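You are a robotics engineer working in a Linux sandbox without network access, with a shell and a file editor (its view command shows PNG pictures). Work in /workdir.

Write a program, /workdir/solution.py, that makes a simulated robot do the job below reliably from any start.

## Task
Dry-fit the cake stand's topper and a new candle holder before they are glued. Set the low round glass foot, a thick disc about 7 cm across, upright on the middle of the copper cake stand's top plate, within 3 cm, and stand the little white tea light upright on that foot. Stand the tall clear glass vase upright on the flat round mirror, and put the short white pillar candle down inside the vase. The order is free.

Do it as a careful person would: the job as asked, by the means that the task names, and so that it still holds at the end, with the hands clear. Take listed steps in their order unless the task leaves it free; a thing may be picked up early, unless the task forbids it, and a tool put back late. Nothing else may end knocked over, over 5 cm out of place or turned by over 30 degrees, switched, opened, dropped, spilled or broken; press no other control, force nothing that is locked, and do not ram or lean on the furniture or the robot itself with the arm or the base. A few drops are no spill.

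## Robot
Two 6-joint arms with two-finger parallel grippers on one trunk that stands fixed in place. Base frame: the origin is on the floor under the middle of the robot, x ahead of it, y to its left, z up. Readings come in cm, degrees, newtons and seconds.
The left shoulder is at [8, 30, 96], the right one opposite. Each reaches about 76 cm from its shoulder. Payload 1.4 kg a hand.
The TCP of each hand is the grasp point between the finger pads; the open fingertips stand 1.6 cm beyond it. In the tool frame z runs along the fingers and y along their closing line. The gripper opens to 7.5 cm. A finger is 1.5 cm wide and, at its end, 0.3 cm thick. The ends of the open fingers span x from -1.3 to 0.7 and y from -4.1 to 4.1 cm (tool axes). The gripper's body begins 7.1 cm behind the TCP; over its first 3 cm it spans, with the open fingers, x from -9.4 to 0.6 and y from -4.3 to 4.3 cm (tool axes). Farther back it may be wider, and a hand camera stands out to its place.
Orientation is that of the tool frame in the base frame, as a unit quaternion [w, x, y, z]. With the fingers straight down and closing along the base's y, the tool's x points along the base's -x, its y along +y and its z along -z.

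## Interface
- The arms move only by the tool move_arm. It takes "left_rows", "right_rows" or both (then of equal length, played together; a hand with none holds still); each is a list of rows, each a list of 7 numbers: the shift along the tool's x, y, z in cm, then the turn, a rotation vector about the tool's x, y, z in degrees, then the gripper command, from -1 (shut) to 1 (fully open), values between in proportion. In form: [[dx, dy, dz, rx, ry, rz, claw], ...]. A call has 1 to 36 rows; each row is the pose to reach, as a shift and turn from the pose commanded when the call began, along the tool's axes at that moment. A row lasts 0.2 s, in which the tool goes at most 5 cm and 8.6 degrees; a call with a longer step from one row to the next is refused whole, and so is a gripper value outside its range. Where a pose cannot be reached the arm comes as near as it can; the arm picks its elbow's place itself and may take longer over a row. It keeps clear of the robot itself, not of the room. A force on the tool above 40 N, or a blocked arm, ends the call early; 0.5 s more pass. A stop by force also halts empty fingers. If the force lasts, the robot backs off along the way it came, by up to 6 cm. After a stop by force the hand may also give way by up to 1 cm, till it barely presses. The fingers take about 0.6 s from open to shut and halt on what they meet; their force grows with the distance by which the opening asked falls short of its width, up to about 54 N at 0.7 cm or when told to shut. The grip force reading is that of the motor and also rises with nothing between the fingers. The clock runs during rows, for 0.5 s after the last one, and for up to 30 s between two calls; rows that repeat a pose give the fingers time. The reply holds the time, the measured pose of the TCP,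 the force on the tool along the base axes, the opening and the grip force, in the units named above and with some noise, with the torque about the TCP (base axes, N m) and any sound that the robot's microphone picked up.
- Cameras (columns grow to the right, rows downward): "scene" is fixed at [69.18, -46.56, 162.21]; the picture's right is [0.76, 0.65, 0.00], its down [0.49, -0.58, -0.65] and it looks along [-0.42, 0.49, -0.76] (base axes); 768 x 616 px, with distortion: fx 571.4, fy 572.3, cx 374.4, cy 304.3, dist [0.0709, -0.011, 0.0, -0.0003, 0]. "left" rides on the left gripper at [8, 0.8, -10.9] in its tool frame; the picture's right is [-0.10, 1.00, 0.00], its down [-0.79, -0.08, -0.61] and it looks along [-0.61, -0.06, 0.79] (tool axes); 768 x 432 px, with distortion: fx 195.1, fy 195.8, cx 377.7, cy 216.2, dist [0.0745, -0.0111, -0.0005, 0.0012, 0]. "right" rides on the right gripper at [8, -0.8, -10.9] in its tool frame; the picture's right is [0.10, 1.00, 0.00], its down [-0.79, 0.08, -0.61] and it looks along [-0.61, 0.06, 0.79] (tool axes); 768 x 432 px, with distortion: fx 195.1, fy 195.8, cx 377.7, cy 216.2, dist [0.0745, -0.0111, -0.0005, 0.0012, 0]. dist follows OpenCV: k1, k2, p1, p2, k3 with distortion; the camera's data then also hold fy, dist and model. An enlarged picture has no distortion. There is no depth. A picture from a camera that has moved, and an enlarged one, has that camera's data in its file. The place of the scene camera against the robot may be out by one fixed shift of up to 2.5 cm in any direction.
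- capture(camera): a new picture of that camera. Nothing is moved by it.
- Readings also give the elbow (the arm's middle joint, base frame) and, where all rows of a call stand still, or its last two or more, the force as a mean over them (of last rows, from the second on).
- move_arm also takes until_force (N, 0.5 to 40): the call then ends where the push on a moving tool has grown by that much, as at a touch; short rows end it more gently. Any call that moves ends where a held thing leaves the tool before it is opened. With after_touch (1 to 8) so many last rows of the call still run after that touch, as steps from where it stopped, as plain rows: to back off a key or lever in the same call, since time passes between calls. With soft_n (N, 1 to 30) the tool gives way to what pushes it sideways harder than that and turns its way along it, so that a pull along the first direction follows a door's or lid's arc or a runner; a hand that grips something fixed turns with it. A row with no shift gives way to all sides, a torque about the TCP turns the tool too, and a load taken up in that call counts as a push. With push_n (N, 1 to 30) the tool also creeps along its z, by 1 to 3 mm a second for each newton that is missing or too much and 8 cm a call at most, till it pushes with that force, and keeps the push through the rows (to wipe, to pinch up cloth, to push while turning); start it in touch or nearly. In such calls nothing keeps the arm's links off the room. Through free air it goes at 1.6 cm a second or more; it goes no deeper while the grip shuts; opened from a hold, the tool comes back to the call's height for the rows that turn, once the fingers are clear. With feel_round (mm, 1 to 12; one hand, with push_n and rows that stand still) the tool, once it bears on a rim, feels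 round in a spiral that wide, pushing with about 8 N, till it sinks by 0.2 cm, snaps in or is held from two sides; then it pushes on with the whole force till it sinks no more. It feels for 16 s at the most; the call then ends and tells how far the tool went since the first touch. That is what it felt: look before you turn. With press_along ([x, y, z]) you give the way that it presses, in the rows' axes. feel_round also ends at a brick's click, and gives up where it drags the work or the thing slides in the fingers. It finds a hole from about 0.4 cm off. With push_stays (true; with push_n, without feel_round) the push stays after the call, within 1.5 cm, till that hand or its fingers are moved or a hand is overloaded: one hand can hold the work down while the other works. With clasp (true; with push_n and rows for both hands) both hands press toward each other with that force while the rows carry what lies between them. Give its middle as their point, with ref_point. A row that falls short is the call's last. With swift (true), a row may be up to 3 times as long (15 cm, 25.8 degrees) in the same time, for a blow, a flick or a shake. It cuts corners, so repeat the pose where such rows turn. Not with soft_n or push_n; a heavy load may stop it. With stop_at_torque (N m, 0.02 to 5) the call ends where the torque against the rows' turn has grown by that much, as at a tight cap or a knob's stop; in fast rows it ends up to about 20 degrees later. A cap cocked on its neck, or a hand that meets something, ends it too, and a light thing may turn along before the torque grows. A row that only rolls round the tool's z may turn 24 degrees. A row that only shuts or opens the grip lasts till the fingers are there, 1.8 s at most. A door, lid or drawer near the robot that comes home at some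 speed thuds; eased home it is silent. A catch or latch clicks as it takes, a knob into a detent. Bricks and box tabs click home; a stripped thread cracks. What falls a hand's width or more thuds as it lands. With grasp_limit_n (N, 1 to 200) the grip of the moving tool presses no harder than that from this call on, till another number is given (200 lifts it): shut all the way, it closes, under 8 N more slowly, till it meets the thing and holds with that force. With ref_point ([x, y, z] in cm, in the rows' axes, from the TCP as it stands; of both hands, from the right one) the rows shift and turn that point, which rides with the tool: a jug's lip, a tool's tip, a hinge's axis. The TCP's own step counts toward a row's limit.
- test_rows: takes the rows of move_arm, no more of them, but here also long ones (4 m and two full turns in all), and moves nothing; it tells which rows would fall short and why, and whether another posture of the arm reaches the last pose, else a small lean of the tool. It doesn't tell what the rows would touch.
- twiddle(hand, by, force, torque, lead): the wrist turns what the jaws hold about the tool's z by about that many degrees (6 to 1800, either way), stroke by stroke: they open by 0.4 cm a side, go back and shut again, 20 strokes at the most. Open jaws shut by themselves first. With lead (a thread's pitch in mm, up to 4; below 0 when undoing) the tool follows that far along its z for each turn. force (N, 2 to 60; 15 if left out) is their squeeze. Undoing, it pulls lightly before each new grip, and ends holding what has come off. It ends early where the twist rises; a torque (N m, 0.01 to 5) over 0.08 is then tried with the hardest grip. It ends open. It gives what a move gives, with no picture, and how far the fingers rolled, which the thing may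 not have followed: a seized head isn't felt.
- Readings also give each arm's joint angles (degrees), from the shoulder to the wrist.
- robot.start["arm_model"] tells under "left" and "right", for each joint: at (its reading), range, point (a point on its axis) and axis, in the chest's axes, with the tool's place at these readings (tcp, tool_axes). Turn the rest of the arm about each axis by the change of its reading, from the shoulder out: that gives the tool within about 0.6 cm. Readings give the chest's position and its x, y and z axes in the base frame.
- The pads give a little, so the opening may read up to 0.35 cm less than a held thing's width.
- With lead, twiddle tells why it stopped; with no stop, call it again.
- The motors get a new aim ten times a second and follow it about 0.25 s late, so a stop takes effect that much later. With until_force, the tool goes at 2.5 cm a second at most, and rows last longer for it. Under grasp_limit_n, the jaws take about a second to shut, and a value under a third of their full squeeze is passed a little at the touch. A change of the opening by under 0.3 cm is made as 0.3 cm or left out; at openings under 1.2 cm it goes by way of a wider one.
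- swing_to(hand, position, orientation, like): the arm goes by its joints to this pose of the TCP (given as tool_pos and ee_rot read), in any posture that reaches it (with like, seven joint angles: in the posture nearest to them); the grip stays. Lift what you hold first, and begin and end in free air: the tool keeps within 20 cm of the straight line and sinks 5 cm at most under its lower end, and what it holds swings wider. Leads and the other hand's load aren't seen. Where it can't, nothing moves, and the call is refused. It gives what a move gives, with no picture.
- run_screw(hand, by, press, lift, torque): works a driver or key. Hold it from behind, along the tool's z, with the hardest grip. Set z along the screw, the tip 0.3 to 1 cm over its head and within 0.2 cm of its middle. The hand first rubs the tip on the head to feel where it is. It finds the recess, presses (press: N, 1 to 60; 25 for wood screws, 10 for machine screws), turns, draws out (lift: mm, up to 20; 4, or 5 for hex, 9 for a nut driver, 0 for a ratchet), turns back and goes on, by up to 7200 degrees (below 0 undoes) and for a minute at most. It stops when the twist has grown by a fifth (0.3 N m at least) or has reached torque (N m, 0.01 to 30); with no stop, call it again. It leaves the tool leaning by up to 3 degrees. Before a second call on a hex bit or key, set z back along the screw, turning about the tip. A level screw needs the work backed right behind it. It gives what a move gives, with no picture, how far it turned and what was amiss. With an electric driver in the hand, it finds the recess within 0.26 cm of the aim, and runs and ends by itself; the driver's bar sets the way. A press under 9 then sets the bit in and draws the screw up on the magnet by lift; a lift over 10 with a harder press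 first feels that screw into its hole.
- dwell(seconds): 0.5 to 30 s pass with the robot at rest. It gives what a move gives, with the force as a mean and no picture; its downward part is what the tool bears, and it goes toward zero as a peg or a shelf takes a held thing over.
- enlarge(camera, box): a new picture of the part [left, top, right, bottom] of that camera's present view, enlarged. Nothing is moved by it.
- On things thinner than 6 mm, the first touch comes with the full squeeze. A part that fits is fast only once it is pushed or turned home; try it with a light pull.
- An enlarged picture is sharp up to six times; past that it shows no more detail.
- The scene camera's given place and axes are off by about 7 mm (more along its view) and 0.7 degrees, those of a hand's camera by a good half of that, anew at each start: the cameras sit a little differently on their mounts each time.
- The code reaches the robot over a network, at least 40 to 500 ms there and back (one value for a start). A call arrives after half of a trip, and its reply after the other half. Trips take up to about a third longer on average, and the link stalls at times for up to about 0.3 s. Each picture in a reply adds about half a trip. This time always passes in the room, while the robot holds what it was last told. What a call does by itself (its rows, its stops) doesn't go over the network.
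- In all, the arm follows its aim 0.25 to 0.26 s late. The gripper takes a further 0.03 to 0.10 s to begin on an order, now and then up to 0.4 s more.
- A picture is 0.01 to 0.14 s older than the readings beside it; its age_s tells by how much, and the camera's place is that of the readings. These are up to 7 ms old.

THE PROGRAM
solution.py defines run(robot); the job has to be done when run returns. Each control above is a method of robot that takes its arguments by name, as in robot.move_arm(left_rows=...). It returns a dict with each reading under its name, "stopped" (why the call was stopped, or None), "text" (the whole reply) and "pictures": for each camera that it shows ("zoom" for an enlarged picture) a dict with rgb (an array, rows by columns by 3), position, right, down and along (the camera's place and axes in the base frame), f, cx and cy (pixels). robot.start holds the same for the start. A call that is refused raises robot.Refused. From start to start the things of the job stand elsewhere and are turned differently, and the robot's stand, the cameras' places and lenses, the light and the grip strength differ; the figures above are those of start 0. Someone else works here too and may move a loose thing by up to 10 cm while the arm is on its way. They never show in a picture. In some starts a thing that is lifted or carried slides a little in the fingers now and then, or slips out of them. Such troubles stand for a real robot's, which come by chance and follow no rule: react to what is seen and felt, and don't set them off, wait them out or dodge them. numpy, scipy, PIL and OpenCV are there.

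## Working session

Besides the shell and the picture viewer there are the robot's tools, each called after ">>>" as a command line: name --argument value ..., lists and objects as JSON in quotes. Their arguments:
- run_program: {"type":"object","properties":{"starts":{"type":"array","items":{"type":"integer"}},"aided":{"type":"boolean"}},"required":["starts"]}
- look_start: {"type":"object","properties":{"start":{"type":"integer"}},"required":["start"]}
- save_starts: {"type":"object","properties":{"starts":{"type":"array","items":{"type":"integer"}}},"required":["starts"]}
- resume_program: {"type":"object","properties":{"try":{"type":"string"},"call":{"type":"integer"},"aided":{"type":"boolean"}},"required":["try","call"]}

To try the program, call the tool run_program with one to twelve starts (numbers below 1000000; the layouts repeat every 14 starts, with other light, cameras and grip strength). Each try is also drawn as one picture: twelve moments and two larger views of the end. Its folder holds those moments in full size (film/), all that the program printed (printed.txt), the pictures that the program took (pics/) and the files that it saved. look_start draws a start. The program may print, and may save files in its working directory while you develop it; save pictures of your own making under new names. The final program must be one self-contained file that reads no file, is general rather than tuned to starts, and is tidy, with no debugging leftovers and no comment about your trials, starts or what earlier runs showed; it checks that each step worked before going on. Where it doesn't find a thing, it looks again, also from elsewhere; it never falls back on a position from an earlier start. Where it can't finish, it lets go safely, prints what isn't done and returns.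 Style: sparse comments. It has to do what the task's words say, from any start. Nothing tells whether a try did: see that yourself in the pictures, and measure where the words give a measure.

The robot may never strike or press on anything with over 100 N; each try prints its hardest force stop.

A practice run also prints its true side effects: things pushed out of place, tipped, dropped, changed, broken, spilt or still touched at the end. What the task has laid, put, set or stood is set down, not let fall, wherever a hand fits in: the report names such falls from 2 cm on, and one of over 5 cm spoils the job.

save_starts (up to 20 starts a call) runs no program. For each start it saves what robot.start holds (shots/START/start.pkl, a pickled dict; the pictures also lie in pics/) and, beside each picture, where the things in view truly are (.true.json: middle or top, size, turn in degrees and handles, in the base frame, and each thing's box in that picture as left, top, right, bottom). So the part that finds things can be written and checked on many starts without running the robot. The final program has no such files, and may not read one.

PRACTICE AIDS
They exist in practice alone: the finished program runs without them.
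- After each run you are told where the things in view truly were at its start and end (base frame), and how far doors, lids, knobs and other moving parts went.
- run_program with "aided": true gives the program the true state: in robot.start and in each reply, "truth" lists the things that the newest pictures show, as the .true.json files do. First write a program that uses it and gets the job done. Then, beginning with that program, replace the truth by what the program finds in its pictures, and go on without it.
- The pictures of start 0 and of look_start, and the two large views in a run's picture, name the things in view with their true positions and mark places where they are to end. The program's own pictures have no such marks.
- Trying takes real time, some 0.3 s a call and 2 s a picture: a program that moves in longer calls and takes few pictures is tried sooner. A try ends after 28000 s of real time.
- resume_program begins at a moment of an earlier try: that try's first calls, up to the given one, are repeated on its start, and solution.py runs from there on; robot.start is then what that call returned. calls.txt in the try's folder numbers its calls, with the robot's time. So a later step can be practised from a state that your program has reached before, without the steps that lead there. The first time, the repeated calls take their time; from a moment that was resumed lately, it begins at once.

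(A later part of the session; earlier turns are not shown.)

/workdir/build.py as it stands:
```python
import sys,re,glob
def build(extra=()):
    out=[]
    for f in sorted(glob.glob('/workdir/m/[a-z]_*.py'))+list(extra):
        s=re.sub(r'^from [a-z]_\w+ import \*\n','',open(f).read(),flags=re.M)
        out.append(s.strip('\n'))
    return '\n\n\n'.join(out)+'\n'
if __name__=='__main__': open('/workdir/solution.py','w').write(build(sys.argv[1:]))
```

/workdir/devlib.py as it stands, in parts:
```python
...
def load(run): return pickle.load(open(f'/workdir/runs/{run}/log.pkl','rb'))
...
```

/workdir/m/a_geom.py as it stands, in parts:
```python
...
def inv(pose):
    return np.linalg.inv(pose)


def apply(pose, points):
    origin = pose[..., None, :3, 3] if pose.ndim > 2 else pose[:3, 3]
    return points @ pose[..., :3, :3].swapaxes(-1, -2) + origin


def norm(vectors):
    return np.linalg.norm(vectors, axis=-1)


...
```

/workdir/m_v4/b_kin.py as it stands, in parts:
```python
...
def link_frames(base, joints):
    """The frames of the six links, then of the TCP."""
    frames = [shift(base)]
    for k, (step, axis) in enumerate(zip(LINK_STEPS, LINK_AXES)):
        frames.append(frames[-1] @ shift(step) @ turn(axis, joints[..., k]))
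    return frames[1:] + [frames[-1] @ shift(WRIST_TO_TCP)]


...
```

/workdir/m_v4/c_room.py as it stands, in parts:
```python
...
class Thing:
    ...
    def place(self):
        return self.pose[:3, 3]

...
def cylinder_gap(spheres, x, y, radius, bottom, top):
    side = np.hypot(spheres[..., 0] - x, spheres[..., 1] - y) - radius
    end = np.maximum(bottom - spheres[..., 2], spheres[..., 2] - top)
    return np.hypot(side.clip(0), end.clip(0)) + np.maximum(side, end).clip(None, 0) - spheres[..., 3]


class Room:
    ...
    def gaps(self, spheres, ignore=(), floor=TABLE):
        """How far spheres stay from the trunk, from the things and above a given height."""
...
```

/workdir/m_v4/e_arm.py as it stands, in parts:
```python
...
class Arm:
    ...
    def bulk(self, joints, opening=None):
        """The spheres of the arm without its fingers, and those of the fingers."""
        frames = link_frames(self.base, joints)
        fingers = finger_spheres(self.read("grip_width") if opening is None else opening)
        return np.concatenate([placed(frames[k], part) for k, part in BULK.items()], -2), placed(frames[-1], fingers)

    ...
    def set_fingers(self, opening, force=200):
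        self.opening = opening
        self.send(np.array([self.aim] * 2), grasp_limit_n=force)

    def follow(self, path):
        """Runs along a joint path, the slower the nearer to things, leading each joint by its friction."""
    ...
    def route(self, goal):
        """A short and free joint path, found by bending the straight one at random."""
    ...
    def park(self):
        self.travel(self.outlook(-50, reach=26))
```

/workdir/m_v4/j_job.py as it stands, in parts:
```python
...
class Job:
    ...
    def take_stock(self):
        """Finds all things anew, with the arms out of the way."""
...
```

View /workdir/runs/063_start134/film.png

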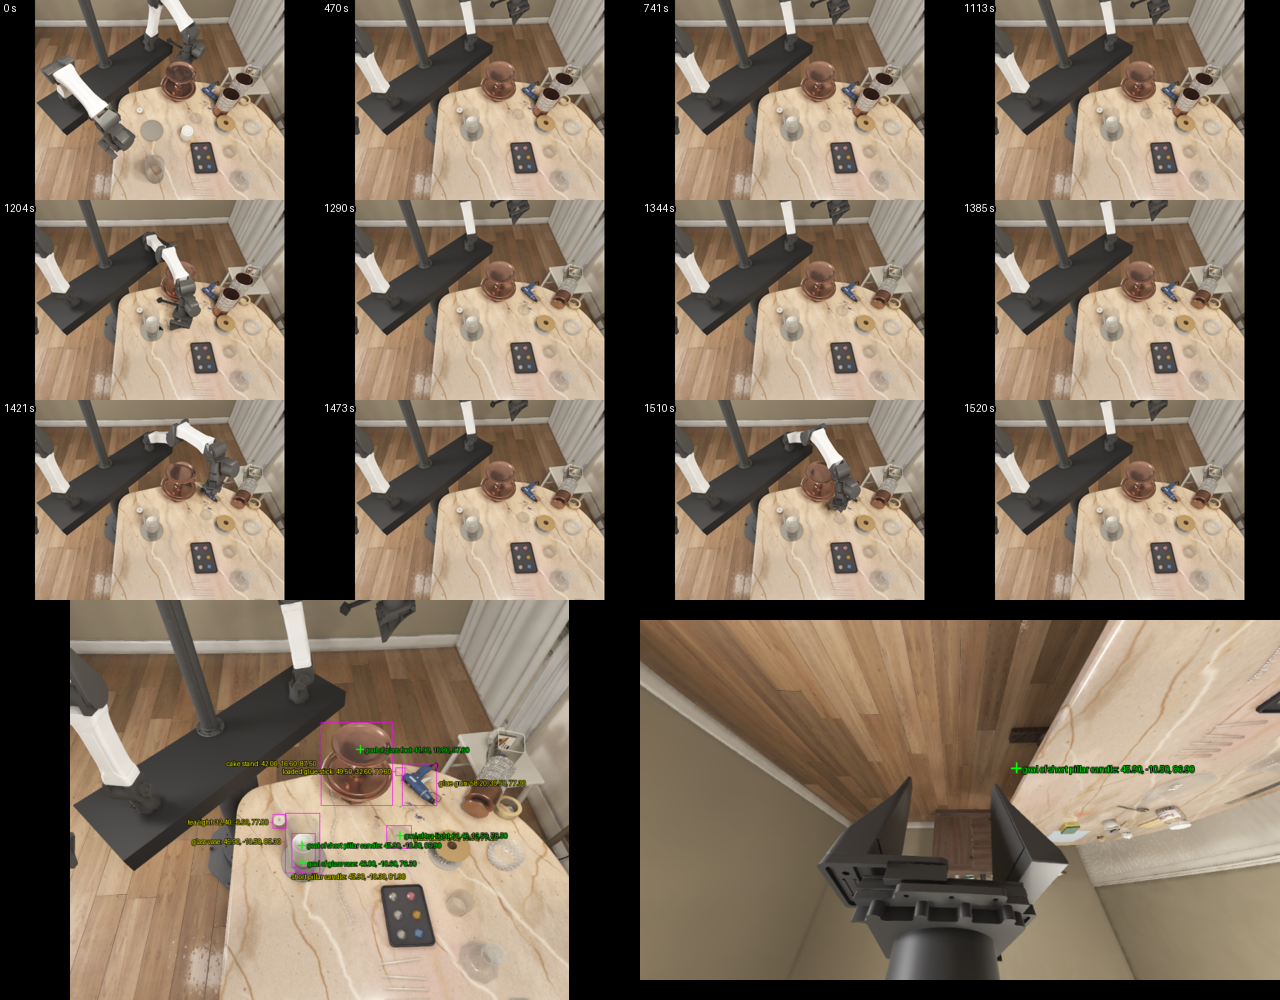

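```bash
cd /workdir; cat > dev/touch.py <<'E'
np.set_printoptions(linewidth=200, suppress=True, precision=1)
def run(robot):
    job=Job(robot); job.take_stock(); room=job.room; arm=job.arms[1]; rnd=np.random.default_rng(int(room.stand.place[0])); out=[]
    arm.set_fingers(0); S=room.stand.place; head=np.arctan2(*(S-arm.base)[1::-1])
    def plate(j): return cylinder_gap(arm.bulk(j)[0],S[0],S[1],8.1,S[2]+21,S[2]+22.9)
    for n in range(18):
        group=range(0,6) if n%3==0 else range(6,14)
        J=np.c_[head+rnd.uniform(-.45,.3,20000),np.radians(rnd.uniform([45,24,-20],[85,70,80],(20000,3))),np.zeros((20000,2))]
        J=J[abs(plate(J)[:,group].min(1)-2.6)<.15]
        low=J+np.radians([0,8,0,0,0,0]); g=arm.gaps(low); g[:,group]=9
        others=room.gaps(np.concatenate(arm.bulk(low),-2),[room.stand]).min(1)
        J=J[(g.min(1)>1.2)&(others>2)&(plate(low)[:,group].min(1)<-.3)]
        if not len(J): print(n,'none'); continue
        q=J[0]
        try:
            arm.follow(arm.route(q))
            for k in range(14):
                before=plate(arm.joints).min()
                q=q+np.radians([0,.7,0,0,0,0]); arm.follow(np.array([q-np.radians([0,.7,0,0,0,0]),q]))
                hit=[l for l in arm.reply['text'].split('\n') if 'leant' in l]
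                if hit or plate(arm.joints).min()<-1.5: break
            j=arm.joints; g=plate(j); i=g.argmin(); c=arm.bulk(j)[0][i,:3]; d=(c-S)[:2]; rim=np.r_[S[:2]+d/norm(d)*min(8.1,norm(d)),S[2]+22.9]
            F=link_frames(arm.base,j)[1 if i<6 else 2]
            print(n,'q',np.degrees(j[:4]),'sphere',i,'gap %.1f before %.1f'%(g[i],before),'rim in link',apply(inv(F),rim),hit and hit[0][9:])
            out.append((j,S,hit))
            arm.follow(np.array([arm.joints,J[0]-np.radians([0,4,0,0,0,0])]))
        except Trouble as t: print(n,t); arm.follow(np.array([arm.joints,J[0]-np.radians([0,4,0,0,0,0])]))
    print('offset',np.degrees(arm.offset),'stand',S); arm.park(); import pickle; pickle.dump(out,open('touch.pkl','wb'))
E
python3 build.py dev/touch.py; python3 - <<'E'
import pickle,glob
for f in sorted(glob.glob('/workdir/runs/0[3-6]*/log.pkl')):
    log=pickle.load(open(f,'rb'))[0]
    h=[(i,l[4:]) for i,(n,k,r) in enumerate(log) for l in r.get('text','').split('\n') if 'leant' in l]
    if h: print(f[14:-8],h[:4],len(h))
E
```

```text
047_start117 [(332, 'right forearm leant on something, up to 4 N'), (412, 'right forearm leant on something, up to 4 N'), (493, 'right forearm leant on something, up to 5 N')] 3
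```

>>> run_program --starts '[133,134]' --aided true

```text
start 133: the program ran to its end; ended at 197 s after 117 calls; force stops 0; side effects: none; picture: runs/064_start133/film.png
truly, at the start (base frame, cm): glass foot middle [63.4, 19.2, 77.2], turned 71.0 degrees; cake stand's top plate top [45.4, 27.4, 97.6], turned -45.0 degrees; tea light middle [32.7, -1.6, 77.8], turned 7.0 degrees; glass foot's top top [63.4, 19.2, 78.5], turned 71.0 degrees; glass vase middle [52.9, -18.8, 85.0], turned 28.0 degrees; round mirror top [49.5, 0.0, 76.3], turned -45.0 degrees; short pillar candle middle [69.9, 0.4, 80.7], turned -138.0 degrees; cake stand middle [45.5, 27.2, 87.5], turned -45.0 degrees; loaded glue stick middle [53.8, 42.8, 77.6], slid to 0.0 (shut 0.0, open 9.6); glue gun middle [62.3, 46.3, 77.3], turned -9.0 degrees; glue gun trigger middle [60.3, 45.8, 77.3], turned to -0.0 degrees (shut 0.0, open 17.0); wire stand middle [66.4, 42.8, 77.4], turned to -0.0 degrees (shut 0.0, open 75.0); bead trim middle [48.9, 14.1, 77.2]; round mirror middle [49.5, 0.0, 76.1], turned -45.0 degrees; short candle holder middle [71.5, 35.0, 85.8], turned -25.0 degrees; tall candle holder middle [72.1, 44.0, 87.8], turned -5.0 degrees
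truly, at the end (base frame, cm): glass foot middle [63.4, 19.2, 77.2], turned 71.0 degrees; cake stand's top plate top [45.4, 27.4, 97.6], turned -45.0 degrees; tea light middle [32.7, -1.6, 77.8], turned 7.0 degrees; glass foot's top top [63.4, 19.2, 78.5], turned 71.0 degrees; glass vase middle [52.9, -18.8, 85.0], turned 28.0 degrees; round mirror top [49.5, 0.0, 76.3], turned -45.0 degrees; short pillar candle middle [69.9, 0.4, 80.7], turned -138.0 degrees; cake stand middle [45.5, 27.2, 87.5], turned -45.0 degrees
truly, parts that move: loaded glue stick slides from 0 (shut) to 96 (open) mm: 0 at the start, 0 to 0 on the way, 0 at the end; glue gun trigger turns from 0 (shut) to 17 (open) degrees: -0 at the start, -0 to -0 on the way, -0 at the end; wire stand turns from 0 (shut) to 75 (open) degrees: -0 at the start, -0 to -0 on the way, -0 at the end; glue gun switch slides from 0 (shut) to 6 (open) mm: 6 at the start, 6 to 6 on the way, 6 at the end
0 none
1 q [-11.2  56.3  67.   -3.3] sphere 12 gap 0.3 before 0.3 rim in link [-2.1  1.4 24.7] forearm leant on something, up to 5 N
2 none
3 none
4 q [-10.3  57.6  64.5   1.6] sphere 12 gap 0.3 before 0.3 rim in link [-2.1  1.2 24.5] forearm leant on something, up to 5 N
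5 none
6 none
7 none
8 none
9 none
10 q [-13.8  55.5  69.8  -7.5] sphere 12 gap 0.5 before 0.5 rim in link [-2.3  2.2 24.1] forearm leant on something, up to 5 N
11 none
12 none
13 none
14 none
15 none
16 q [-14.9  56.2  69.7 -13.5] sphere 12 gap 0.8 before 0.8 rim in link [-2.5  2.8 23.5] forearm leant on something, up to 4 N
17 none
offset [ 0.1 -0.   0.2  0.8 -2.1  0.9] stand [45.5 28.2 76. ]

start 134: the program ran to its end; ended at 202 s after 108 calls; force stops 0; side effects: none; picture: runs/064_start134/film.png
truly, at the start (base frame, cm): glass foot middle [59.9, 12.1, 77.2], turned 42.0 degrees; cake stand's top plate top [41.9, 16.8, 97.6], turned -45.0 degrees; tea light middle [32.4, -6.6, 77.8], turned 97.0 degrees; glass foot's top top [59.9, 12.1, 78.5], turned 42.0 degrees; glass vase middle [62.6, -26.2, 85.0], turned -97.0 degrees; round mirror top [46.0, -10.6, 76.3], turned -45.0 degrees; short pillar candle middle [62.2, -1.4, 80.7], turned -45.0 degrees; cake stand middle [41.9, 16.6, 87.5], turned -45.0 degrees; loaded glue stick middle [50.2, 32.2, 77.6], slid to 0.0 (shut 0.0, open 9.6); round mirror middle [46.0, -10.6, 76.1], turned -45.0 degrees; glue gun middle [58.7, 35.7, 77.3], turned -9.0 degrees; glue gun trigger middle [56.8, 35.2, 77.3], turned to -0.0 degrees (shut 0.0, open 17.0); bead trim middle [45.4, 3.5, 77.2]; wire stand middle [62.9, 32.2, 77.4], turned to -0.0 degrees (shut 0.0, open 75.0); short candle holder middle [68.0, 24.4, 85.8], turned -25.0 degrees; tall candle holder middle [68.6, 33.4, 87.8], turned -5.0 degrees
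truly, at the end (base frame, cm): glass foot middle [59.9, 12.1, 77.2], turned 42.0 degrees; cake stand's top plate top [41.9, 16.8, 97.6], turned -45.0 degrees; tea light middle [32.4, -6.6, 77.8], turned 97.0 degrees; glass foot's top top [59.9, 12.1, 78.5], turned 42.0 degrees; glass vase middle [62.6, -26.2, 85.0], turned -97.0 degrees; round mirror top [46.0, -10.6, 76.3], turned -45.0 degrees; short pillar candle middle [62.2, -1.4, 80.7], turned -45.0 degrees; cake stand middle [41.9, 16.6, 87.5], turned -45.0 degrees; loaded glue stick middle [50.2, 32.2, 77.6], slid to 0.0 (shut 0.0, open 9.6)
truly, parts that move: loaded glue stick slides from 0 (shut) to 96 (open) mm: 0 at the start, 0 to 0 on the way, 0 at the end; glue gun trigger turns from 0 (shut) to 17 (open) degrees: -0 at the start, -0 to -0 on the way, -0 at the end; wire stand turns from 0 (shut) to 75 (open) degrees: -0 at the start, -0 to -0 on the way, -0 at the end; glue gun switch slides from 0 (shut) to 6 (open) mm: 6 at the start, 6 to 6 on the way, 6 at the end
0 none
1 none
2 none
3 none
4 q [-24.9  59.8  63.  -18.8] sphere 11 gap 0.2 before 0.2 rim in link [-2.2  0.3 22.6] forearm leant on something, up to 5 N
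5 none
6 none
7 none
8 none
9 none
10 none
11 none
12 none
13 q [-25.5  60.8  61.6 -19.5] sphere 11 gap 0.1 before 0.1 rim in link [-2.2  0.6 22.1] forearm leant on something, up to 5 N
14 none
15 none
16 none
17 q [-18.2  59.4  63.    5.5] sphere 12 gap -0.1 before -0.2 rim in link [-2.4 -0.2 23.5] forearm leant on something, up to 5 N
offset [ 0.7  1.4 -0.8  3.3 -4.  -3.3] stand [41.7 17.5 76. ]
```

```bash
cd /workdir && ls && wc -l m/* && cat build.py
```

```text
build.py
cache
dev
devlib.py
final_061.py
m
m_pinch
m_push
m_v2
m_v3
m_v4
mkcache.py
mkreplay.py
mont.py
o1
o2
pics
reach.py
reg0.py
replay.py
runs
shots
solution.py
src
start0
t.py
t10.py
t11.py
t12.py
t13.py
t14.py
t15.py
t16.py
t17.py
t18.py
t19.py
t2.py
t20.py
t21.py
t22.py
t23.py
t24.py
t25.py
t26.py
t27.py
t28.py
t29.py
t3.py
t30.py
t31.py
t32.py
t33.py
t34.py
t35.py
t36.py
t37.py
t38.py
t39.py
t4.py
t40.py
t41.py
t42.py
t5.py
t6.py
t7.py
t8.py
t9.py
tab.py
tplan.py
tr.sh
v
   71 m/a_geom.py
   64 m/b_kin.py
  118 m/c_room.py
  145 m/d_view.py
  232 m/e_arm.py
  177 m/f_plan.py
  127 m/g_calib.py
   81 m/h_find.py
  120 m/i_eyes.py
  279 m/j_job.py
 1414 total
import sys,re,glob
def build(extra=()):
    out=[]
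    for f in sorted(glob.glob('/workdir/m/[a-z]_*.py'))+list(extra):
        s=re.sub(r'^from [a-z]_\w+ import \*\n','',open(f).read(),flags=re.M)
        out.append(s.strip('\n'))
    return '\n\n\n'.join(out)+'\n'
if __name__=='__main__': open('/workdir/solution.py','w').write(build(sys.argv[1:]))
```

```bash
cd /workdir && cat m/a_geom.py
```

```text
"""Sets the glass foot and the tea light on the cake stand, and the vase with the candle on the mirror."""
import contextlib
import itertools
import operator
from dataclasses import dataclass, field

import cv2
import numpy as np
from scipy import ndimage
from scipy.optimize import least_squares
from scipy.spatial.transform import Rotation

TABLE = 76.0
HANDS = ("right", "left")
X, Y, Z = np.eye(3)


class Trouble(Exception):
    """A step did not work."""


# ---------------------------------------------------------------- geometry (cm, radians, 4 x 4 poses)

def shift(by):
    by = np.asarray(by, float)
    pose = np.tile(np.eye(4), by.shape[:-1] + (1, 1))
    pose[..., :3, 3] = by
    return pose


def turn(axis, angle=1.0):
    vector = np.asarray(angle, float)[..., None] * axis
    pose = np.tile(np.eye(4), vector.shape[:-1] + (1, 1))
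    pose[..., :3, :3] = Rotation.from_rotvec(vector.reshape(-1, 3)).as_matrix().reshape(pose[..., :3, :3].shape)
    return pose


def twist(six):
    return shift(six[:3]) @ turn(six[3:])


def untwist(pose):
    return np.concatenate([pose[..., :3, 3], Rotation.from_matrix(pose[..., :3, :3]).as_rotvec()], -1)


def inv(pose):
    return np.linalg.inv(pose)


def apply(pose, points):
    origin = pose[..., None, :3, 3] if pose.ndim > 2 else pose[:3, 3]
    return points @ pose[..., :3, :3].swapaxes(-1, -2) + origin


def norm(vectors):
    return np.linalg.norm(vectors, axis=-1)


def grid(*axes):
    return np.stack(np.meshgrid(*axes, indexing="ij"), -1)


def downward(heading, pitch, roll=0.0):
    """Tool orientation: fingers down, leaning by pitch toward the heading and by roll along the closing line."""
    return turn(Z, heading) @ turn(X, roll) @ turn(Y, np.pi - np.asarray(pitch))


def given_pose(picture):
    pose = shift(picture["position"])
    pose[:3, :3] = Rotation.from_matrix(np.array([picture[axis] for axis in ("right", "down", "along")]).T).as_matrix()
    return pose
```

```bash
cd /workdir && cat m/b_kin.py m/c_room.py m/e_arm.py
```

```text
from a_geom import *
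# ---------------------------------------------------------------- the arm's kinematics and bulk

LINK_STEPS = np.array([[0, 0, 0], [2, 0, 0], [0, 0, 26.4], [-6, 0, 24.5], [0, 0, 7.41], [0, 0, 0]])
LINK_AXES = np.array([Z, Y, Y, Y, X, Z])
WRIST_TO_TCP = np.array([4.4, 0, 16.62])
LOWEST = np.radians([-100, -60, 24, -86, -80, -114])
HIGHEST = np.radians([100, 110, 160, 86, 80, 114])
OPEN = 7.5


def link_frames(base, joints):
    """The frames of the six links, then of the TCP."""
    frames = [shift(base)]
    for k, (step, axis) in enumerate(zip(LINK_STEPS, LINK_AXES)):
        frames.append(frames[-1] @ shift(step) @ turn(axis, joints[..., k]))
    return frames[1:] + [frames[-1] @ shift(WRIST_TO_TCP)]


def solve_joints(base, pose):
    """Joint angles for TCP poses, elbow up; a pose out of reach gives angles beyond the limits."""
    wrist = pose[..., :3, 3] - pose[..., :3, :3] @ WRIST_TO_TCP - base
    swing = np.arctan2(wrist[..., 1], wrist[..., 0])
    m = turn(Z, -swing) @ pose
    slope = np.arctan2(m[..., 0, 2], m[..., 2, 2]) % (2 * np.pi)
    out = norm(wrist[..., :2]) - LINK_STEPS[1, 0] - LINK_STEPS[4, 2] * np.sin(slope)
    up = wrist[..., 2] - LINK_STEPS[4, 2] * np.cos(slope)
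    upper, fore = norm(LINK_STEPS[2:4])
    bend = np.arccos(np.clip((out ** 2 + up ** 2 - upper ** 2 - fore ** 2) / (2 * upper * fore), -1, 1))
    shoulder = np.arctan2(out, up) - np.arctan2(fore * np.sin(bend), upper + fore * np.cos(bend))
    elbow = bend - np.arctan2(LINK_STEPS[3, 0], LINK_STEPS[3, 2])
    return np.stack([swing, shoulder, elbow, slope - shoulder - elbow,
                     -np.arcsin(m[..., 1, 2].clip(-1, 1)), np.arctan2(m[..., 1, 0], m[..., 1, 1])], -1)


def slack(joints):
    """How far the joints stay from their nearest limit."""
    return np.minimum(joints - LOWEST, HIGHEST - joints).min(-1)


# Spheres (x, y, z, radius) in the frames of link_frames.
BULK = {
    1: np.vstack([np.linspace([0, 0, 9, 4.2], [0, 0, 22, 4.2], 4), [[0, y, 26.4, 5.2] for y in (-1.8, 1.8)]]),
    2: np.vstack([np.linspace([-5.5, 0, 4, 3.8], [-6, 0, 24.5, 3.8], 7), [-2, 0, 2, 4.5]]),
    3: np.array([[0, 0, 3.5, 3.8], [-3.5, 0, 7.4, 3.4], [-7, 0, 7.4, 3.4]]),
    6: np.vstack([[[x, y, -8.2, 1.9] for x in (-0.9, -4.4, -7.9) for y in (-2.8, 0, 2.8)],
                  [[-4.4, 0, -11.8, 3.3], [-8.2, 0, -10.3, 1.9], [-4.4, 0, -16, 3.5], [8.9, 0, -12.1, 2.4]],
                  np.linspace([0, 0, -12.3, 1.2], [6, 0, -12.3, 1.2], 4)]),
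}
FINGER = np.vstack([[[0.1, 0.15, 1.2, 0.5], [0, 0.3, 0.1, 0.7], [-1.2, 0.3, 0, 0.6], [-0.1, 0.4, -1.4, 0.85],
                     [-2.2, 0.4, -1.4, 0.85]],
                    np.linspace([-0.2, 0.7, -3.1, 1], [-4.2, 0.7, -3.1, 1], 3),
                    np.linspace([-0.4, 1, -4.8, 1.2], [-6.2, 1, -4.8, 1.2], 3),
                    np.linspace([0, 1.8, -6.5, 0.9], [-8.7, 1.8, -6.5, 0.9], 6)])


def finger_spheres(opening):
    finger = FINGER + [0, opening / 2, 0, 0]
    return np.vstack([finger, finger * [1, -1, 1, 1]])


def placed(frame, spheres):
    centres = apply(frame, spheres[:, :3])
    return np.concatenate([centres, np.broadcast_to(spheres[:, 3:], centres.shape[:-1] + (1,))], -1)
from b_kin import *
# ---------------------------------------------------------------- the things and the room

@dataclass(eq=False)
class Thing:
    """A round thing; its frame lies in the middle of its underside."""
    name: str
    bulk: list                      # cylinders: radius, bottom, top
    outline: list                   # convex pieces: how much greyer than the table, and (radius, height) pairs
    least: float                    # the likeness from which it counts as seen
    seat: float = 0.0               # height of the surface that another thing stands on
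    play: float = 0.0               # how far from its middle that thing may stand
    mouth: float = 0.0              # how low the TCP can go over it
    rough: float = 0.0              # how far its true outline strays from the round one
    pose: np.ndarray = None
    missing: bool = True
    mishaps: list = field(default_factory=list)     # the arm and grip of each move that failed

    @property
    def radius(self):
        return max(part[0] for part in self.bulk)

    @property
    def height(self):
        return self.bulk[-1][2]

    @property
    def tall(self):
        return self.height > 5

    @property
    def place(self):
        return self.pose[:3, 3]

    @property
    def top(self):
        return self.place + self.seat * Z

    def stands_on(self, other):
        if self.missing or other.missing:
            return False
        off = self.place - other.top
        return norm(off[:2]) < other.play and abs(off[2]) < 1

    def box(self, margin):
        side = self.radius + margin
        return apply(self.pose, grid([-side, side], [-side, side], [-1, self.height + 1]).reshape(-1, 3))

    def spheres(self):
        """Small spheres that line the thing from within."""
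        rings = []
        for radius, bottom, top in self.bulk:
            size = min(0.8, (top - bottom) / 2)
            for z in np.linspace(bottom + size, top - size, int((top - bottom) / 4) + 1):
                rings.append(np.c_[circle(radius - size, z, 8), np.full(8, size)])
        return np.vstack(rings)


def circle(radius, z, count):
    angles = np.arange(count) * 2 * np.pi / count
    return np.stack([radius * np.cos(angles), radius * np.sin(angles), np.full(count, z)], -1)


def cylinder_gap(spheres, x, y, radius, bottom, top):
    side = np.hypot(spheres[..., 0] - x, spheres[..., 1] - y) - radius
    end = np.maximum(bottom - spheres[..., 2], spheres[..., 2] - top)
    return np.hypot(side.clip(0), end.clip(0)) + np.maximum(side, end).clip(None, 0) - spheres[..., 3]


class Room:
    """The things of the job, and the tall ones that stand in its way."""

    def __init__(self):
        self.stand = Thing("cake stand", [(4.4, 0, 21), (10.2, 9.5, 11.4), (8.1, 21, 22.9)],
                           [(-0.3, [(7.85, 22.7)]), (-0.3, [(9.95, 10.9)])], 0.13, seat=21.6, play=2.7, rough=0.3)
        self.mirror = Thing("mirror", [(6.35, 0, 0.3)], [(1, [(6.35, 0.3)])], 0.33, seat=0.3, play=2)
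        self.vase = Thing("vase", [(4.1, 0, 18)], [(1, [(4.05, 0.1), (4.05, 18)]), (0, [(4, 0.1)]), (0, [(3.95, 18)])],
                          0.17, seat=0.9, play=1.8, mouth=18.9)
        self.candle = Thing("pillar candle", [(2.9, 0, 9.4)],
                            [(1, [(2.8, 0.1), (2.8, 9.1)]), (1, [(2.82, 9.1)]), (0.5, [(2.05, 8.45)])], 0.21)
        self.foot = Thing("glass foot", [(3.6, 0, 1.7), (2.2, 1.7, 2.45)],
                          [(1, [(3.6, 0.25), (2.95, 1.8), (2.1, 2.5)]), (0, [(3.62, 0.06)])], 0.21, seat=2.45, play=1.5)
        self.light = Thing("tea light", [(1.9, 0, 1.7), (0.5, 1.7, 3.6)],
                           [(0.5, [(1.85, 0.15), (1.85, 1.7)]), (1, [(1.85, 1.7)]), (0.5, [(1.62, 1.7)])], 0.27)
        holders = [Thing("candle holder", [(4.4, 0, top)],
                         [(-1, [(3.95, top)]), (0.5, [(4.25, top - 10.7), (4.25, top)])], 0.15) for top in (19.6, 23.6)]
        spool = Thing("ribbon spool", [(4.8, 0, 5.9)],
                      [(-0.5, [(4.7, 5.8)]), (-0.5, [(1.25, 5.8)]), (0.5, [(4.75, 0.1)])], 0.18)
        self.needed = [self.stand, self.mirror, self.vase, self.candle, self.foot, self.light]
        self.things = [*holders, spool, *self.needed]
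        self.goals = {self.vase: self.mirror, self.candle: self.vase, self.foot: self.stand, self.light: self.foot}
        self.stacks = [(self.stand, self.foot, self.light), (self.mirror, self.vase, self.candle)]

    def stack_of(self, thing):
        return next((stack for stack in self.stacks if thing in stack), (thing,))

    def beneath(self, thing):
        """What a thing may touch where it stands."""
        return [self.mirror, *([self.stand] if thing.place[2] > TABLE + 20 else [])]

    def undone(self):
        return [thing for thing, support in self.goals.items() if not thing.stands_on(support)]

    def floor(self, spheres):
        """The height of what may lie under spheres: the glue gun left of the stand, beads and the like elsewhere."""
        return TABLE + np.where(spheres[..., 1] + spheres[..., 3] > self.stand.place[1] + 10, 3.0, 0.6)

    def gaps(self, spheres, ignore=(), floor=TABLE):
        """How far spheres stay from the trunk, from the things and above a given height."""
        x, z, size = spheres[..., 0], spheres[..., 2], spheres[..., 3]
        gap = np.minimum(np.maximum(x - 14, z - 89.5) - size, cylinder_gap(spheres, 0, 0, 6, 0, 200))
        gap = np.minimum(gap, z - floor - size)
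        for thing in self.things:
            if thing.pose is not None and thing not in ignore:
                px, py, pz = thing.place
                for radius, bottom, top in thing.bulk:
                    gap = np.minimum(gap, cylinder_gap(spheres, px, py, radius, pz + bottom, pz + top))
        return gap
from c_room import *
# ---------------------------------------------------------------- moving an arm

FRICTION = np.radians([0.18, 0.48, 0.28, 0.18, 0.12, 0.18])
LIMIT_RESERVE = np.radians([20, 6, 8, 1.5, 7, 3.5])
TURN_WEIGHTS = np.array([1, 1, 1, 10, 10, 10])
ROOMY = 3.5                         # the gap that a route tries to keep


def resample(path, shares, along=None):
    along = np.linspace(0, 1, len(path)) if along is None else along
    return np.stack([np.interp(shares, along, column) for column in path.T], -1)


def straight(start, goal, count):
    way = untwist(inv(start) @ goal) * np.linspace(0, 1, count)[:, None]
    return start @ shift(way[:, :3]) @ turn(way[:, 3:])


class Arm:
    """Joint angles here are the true ones: those read, plus an offset that the hand camera measures."""

    def __init__(self, robot, hand, room):
        self.robot, self.hand, self.room = robot, hand, room
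        self.side = 1 if hand == "left" else -1
        self.base = np.add(robot.start["chest position"], [*robot.start["arm_model"][hand]["point"][0][:2], 0])
        self.reply = robot.start
        self.aim = self.read_pose()
        self.given_mount = inv(self.aim) @ given_pose(robot.start["pictures"][hand])
        self.mount = self.given_mount
        self.offset = self.usual_offset = np.zeros(6)
        self.sure = False
        self.lag, self.sense = np.zeros(6), np.zeros(6)
        self.opening = OPEN
        self.grip = self.load = self.hold = None
        self.firm = 0.0             # the least reading of the fingers with which the load is carried on
        self.random = np.random.default_rng(0)

    def read(self, name):
        return self.reply[f"{self.hand}_{name}"]

    def read_pose(self):
        pose = shift(self.read("tool_pos"))
        pose[:3, :3] = Rotation.from_quat(np.roll(self.read("ee_rot"), -1)).as_matrix()
        return pose

    def tool(self, joints):
        return link_frames(self.base, joints)[-1]

    def solve(self, pose):
        return solve_joints(self.base, pose)

    def slack(self, joints):
        return slack(joints - self.offset)

    def reach(self, poses):
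        """Joint angles for the poses; where one is out of reach, the fingers lean as little as will do."""
        joints = self.solve(poses[:, None] @ turn(Y, np.radians(sorted(range(-10, 11), key=abs))))
        return joints[np.arange(len(poses)), self.slack(joints).clip(None, -0.7 * LIMIT_RESERVE.min()).argmax(1)]

    @property
    def joints(self):
        return self.solve(self.read_pose()) + self.offset

    @property
    def pose(self):
        return self.tool(self.joints)

    @property
    def adrift(self):
        """Whether the hand's camera has lost the table while a tall load shows where the hand is."""
        return not self.sure and self.load and self.load.tall

    def bulk(self, joints, opening=None):
        """The spheres of the arm without its fingers, and those of the fingers."""
        frames = link_frames(self.base, joints)
        fingers = finger_spheres(self.read("grip_width") if opening is None else opening)
        return np.concatenate([placed(frames[k], part) for k, part in BULK.items()], -2), placed(frames[-1], fingers)

    def gaps(self, joints):
        """The room around each sphere of the arm and its load; the table is far enough from a load that hovers."""
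        gaps = [self.room.gaps(np.concatenate(self.bulk(joints), -2), [self.load])]
        if self.load:
            carried = placed(self.tool(joints) @ self.hold, self.load.spheres())
            gaps.append(self.room.gaps(carried, [self.load, self.room.mirror], TABLE + self.grip.hover - ROOMY))
        return np.concatenate(gaps, -1)

    def carries_low(self):
        return (self.pose @ self.hold)[2, 3] < TABLE + self.grip.hover + 3.5

    def send(self, aims, **options):
        steps = untwist(inv(self.aim) @ aims)
        rows = np.c_[steps[:, :3], np.degrees(steps[:, 3:]), np.full(len(steps), 2 * self.opening / OPEN - 1)]
        self.reply = self.robot.move_arm(**{f"{self.hand}_rows": rows.tolist()}, **options)
        self.aim, pose, text = aims[-1], self.read_pose(), self.reply["text"]
        short = untwist(inv(pose) @ self.aim)
        if self.reply["stopped"] or "out of reach" in text and norm(short * TURN_WEIGHTS) > 4:
            self.aim = pose
            raise Trouble(f"the {self.hand} arm was stopped")
        if "out of reach" in text:
            self.aim = pose @ shift(short[:3] * ("short by 0.0 cm" in text))

    def set_fingers(self, opening, force=200):
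        self.opening = opening
        self.send(np.array([self.aim] * 2), grasp_limit_n=force)

    def follow(self, path):
        """Runs along a joint path, the slower the nearer to things, leading each joint by its friction."""
        path = resample(path, np.linspace(0, 1, 200))
        pace = np.clip(self.gaps(path[1:]).min(-1) / 1.5, 1, 2.2 if self.load else 3.5)
        aims = [self.solve(self.aim)]
        for before, after in zip(path, path[1:]):
            self.sense = np.clip(self.sense + (after - before) / np.radians(0.2), -1, 1)
            aims.append(after - self.offset + self.lag + self.sense * FRICTION)
        aims = np.clip(aims, LOWEST - LIMIT_RESERVE, HIGHEST + LIMIT_RESERVE)
        poses = self.tool(aims)
        steps = untwist(inv(poses[:-1]) @ poses[1:])
        along = np.cumsum([0, *np.maximum(norm(steps[:, :3]) / pace, norm(steps[:, 3:]) / np.radians(6)) + 1e-9])
        speeds = np.array([1.0] if along[-1] < 0.5 else [0.25, 0.6, *np.ones(int(along[-1])), 0.6, 0.3, 0.1])
        poses = self.tool(resample(aims, np.cumsum(speeds) / speeds.sum() * along[-1], along))
        way = np.cumsum(norm(np.diff(poses[:, :2, 3], axis=0, prepend=self.aim[None, :2, 3])))
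        legs = np.arange(len(poses)) // 36 + way // (self.grip.leg if self.load else np.inf)
        for leg in np.unique(legs):
            self.send(poses[legs == leg])
            if self.load and self.read("grip_width") < self.firm and self.carries_low():
                raise Trouble(f"the {self.load.name} sits too loosely to be carried")

    def glide(self, goal, press=0.0):
        """Moves the tool in a straight line, aiming all the way that far below it."""
        path = self.reach(shift(-press * Z) @ straight(self.pose, goal, 12))
        if self.slack(path[-1]) < -LIMIT_RESERVE.min():
            raise Trouble(f"the {self.hand} arm cannot reach that far")
        self.follow(path)

    def settle(self, goal, within=0.25, tries=3):
        """Works off what the tool trails behind a goal in free air."""
        for _ in range(tries):
            now, pose = self.joints, self.pose
            error = untwist(inv(pose) @ goal) * TURN_WEIGHTS
            if norm(error) < within:
                break
            if norm(error) > 6:
                raise Trouble(f"the {self.hand} arm has not arrived")
            effect = untwist(inv(pose) @ self.tool(now + 1e-3 * np.eye(6))) * TURN_WEIGHTS * 1e3
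            step = np.linalg.solve(effect @ effect.T + 12 * np.eye(6), effect @ error)
            self.lag = self.solve(self.aim) - (now - self.offset) - self.sense * FRICTION
            self.follow(np.array([now, now + 0.9 * step]))

    def sink(self, depth):
        """Lowers the hand by steps till something bears it, by that depth at the most."""
        start, self.lag = self.pose, np.zeros(6)
        for step in np.linspace(0, depth, int(depth) + 2)[1:]:
            self.glide(shift(-step * Z) @ start)
            if self.pose[2, 3] > start[2, 3] - step + 0.9:
                break

    def weigh(self, paths):
        """The cost of joint paths, and how far they stay from the room and from the first joint's axis."""
        tools = self.tool(paths)
        wrists = apply(tools, -WRIST_TO_TCP[None])[..., 0, :] - self.base
        gaps = np.minimum(self.gaps(paths).min(-1), norm(wrists[..., :2]) - 10)
        steps = norm(np.diff(tools[..., :3, 3], axis=1)) + 10 * norm(np.diff(paths, axis=1))
        strain = 3 * (ROOMY - gaps).clip(0) ** 2
        if self.load:
            strain += 10 * (1 - (tools @ self.hold)[..., 2, 2])
        return (steps * (1 + strain[:, 1:] + strain[:, :-1])).sum(1), gaps

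    def route(self, goal):
        """A short and free joint path, found by bending the straight one at random."""
        knots = mean = np.linspace(self.joints, goal, 5)
        blend = resample(np.eye(5), np.linspace(0, 1, 33))
        bends = np.array([[0, 0.7, 1, 0.7, 0], [0, 1, 0.4, 0, 0], [0, 0, 0.4, 1, 0]]).T
        for spread in (0, *np.geomspace(0.3, 0.02, 16 if self.load else 5)):
            noise = self.random.normal(0, spread, (90 if spread else 0, 3, 6)) * [0.5, 1, 1, 1, 0.5, 0.5]
            tries = np.concatenate([[knots, mean], knots + bends @ noise])
            tries[:, 1:-1] = tries[:, 1:-1].clip(LOWEST + self.offset + 0.03, HIGHEST + self.offset - 0.03)
            costs, gaps = self.weigh(blend @ tries)
            best = costs.argsort()[:8]
            knots, mean, gaps = tries[best[0]], tries[best].mean(0), gaps[best[0]]
            if not spread and gaps.min() > min(3, gaps[0] - 0.05, gaps[-1] - 0.05):
                break
        gaps = self.weigh(resample(knots, np.linspace(0, 1, 161))[None])[1][0]
        if gaps.min() < min(1.3, gaps[0] - 0.4, gaps[-1] - 0.4):
            raise Trouble(f"there is no free way for the {self.hand} arm")
        return knots

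    def travel(self, goal):
        if not self.load:
            self.lag, self.offset = np.zeros(6), self.usual_offset
        joints = self.solve(goal)
        if self.slack(joints) < -0.1:
            raise Trouble(f"the {self.hand} arm cannot reach that far")
        if norm(joints - self.joints) > 0.04:
            self.follow(self.route(joints))

    def withdraw(self):
        """Lifts the hand out of a close spot, as far as that gains room and the arm reaches."""
        path = self.reach(shift(np.linspace(0, 14, 29)[:, None] * Z) @ self.pose)
        gaps = self.gaps(path)
        free = (gaps > gaps[0].clip(None, 0.5) - 0.1).all(1) & (self.slack(path) > -LIMIT_RESERVE.min())
        last = np.where(np.logical_and.accumulate(free), gaps.min(1).clip(None, 3), -np.inf).argmax()
        if last:
            self.follow(path[:last + 1])

    def rise(self):
        """Lifts the hand over everything: aside as little as needed, then straight up."""
        now, ways = self.pose, []
        heading = np.arctan2(*(now[:2, 3] - self.base[:2])[::-1])
        for step, pitch in itertools.product(grid(np.arange(-6, 1, 1.5), np.arange(-6, 9.1, 1.5), [0]).reshape(-1, 3),
                                             np.radians([15, 22, 30])):
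            aside = shift(step) @ now
            top = shift([*aside[:2, 3], 107]) @ downward(heading, pitch)
            path = self.solve(np.concatenate([straight(now, aside, 4), straight(aside, top, 10)]))
            if self.slack(path[4:]).min() > 0:
                gaps = self.gaps(path)
                strain = 3 * ((2.5 - gaps[4:]).clip(0) ** 2).max(1).sum()
                strain += 30 * (gaps[0].clip(None, 1.5) - gaps[1:4]).clip(0).max()
                ways.append((norm(step) + 5 * pitch + strain, path))
        if not ways:
            raise Trouble(f"the {self.hand} hand cannot be lifted")
        path = min(ways, key=lambda way: way[0])[1]
        self.follow(path[:4])
        self.follow(path[4:])

    def outlook(self, swing, reach=34, height=107, pitch=20, spin=0):
        """A pose above everything; swing counts in degrees toward the other arm."""
        heading = -self.side * np.radians(swing)
        place = [self.base[0] + reach * np.cos(heading), self.base[1] + reach * np.sin(heading), height]
        return shift(place) @ downward(heading, np.radians(pitch)) @ turn(Z, np.radians(spin))

    def park(self):
        self.travel(self.outlook(-50, reach=26))
```

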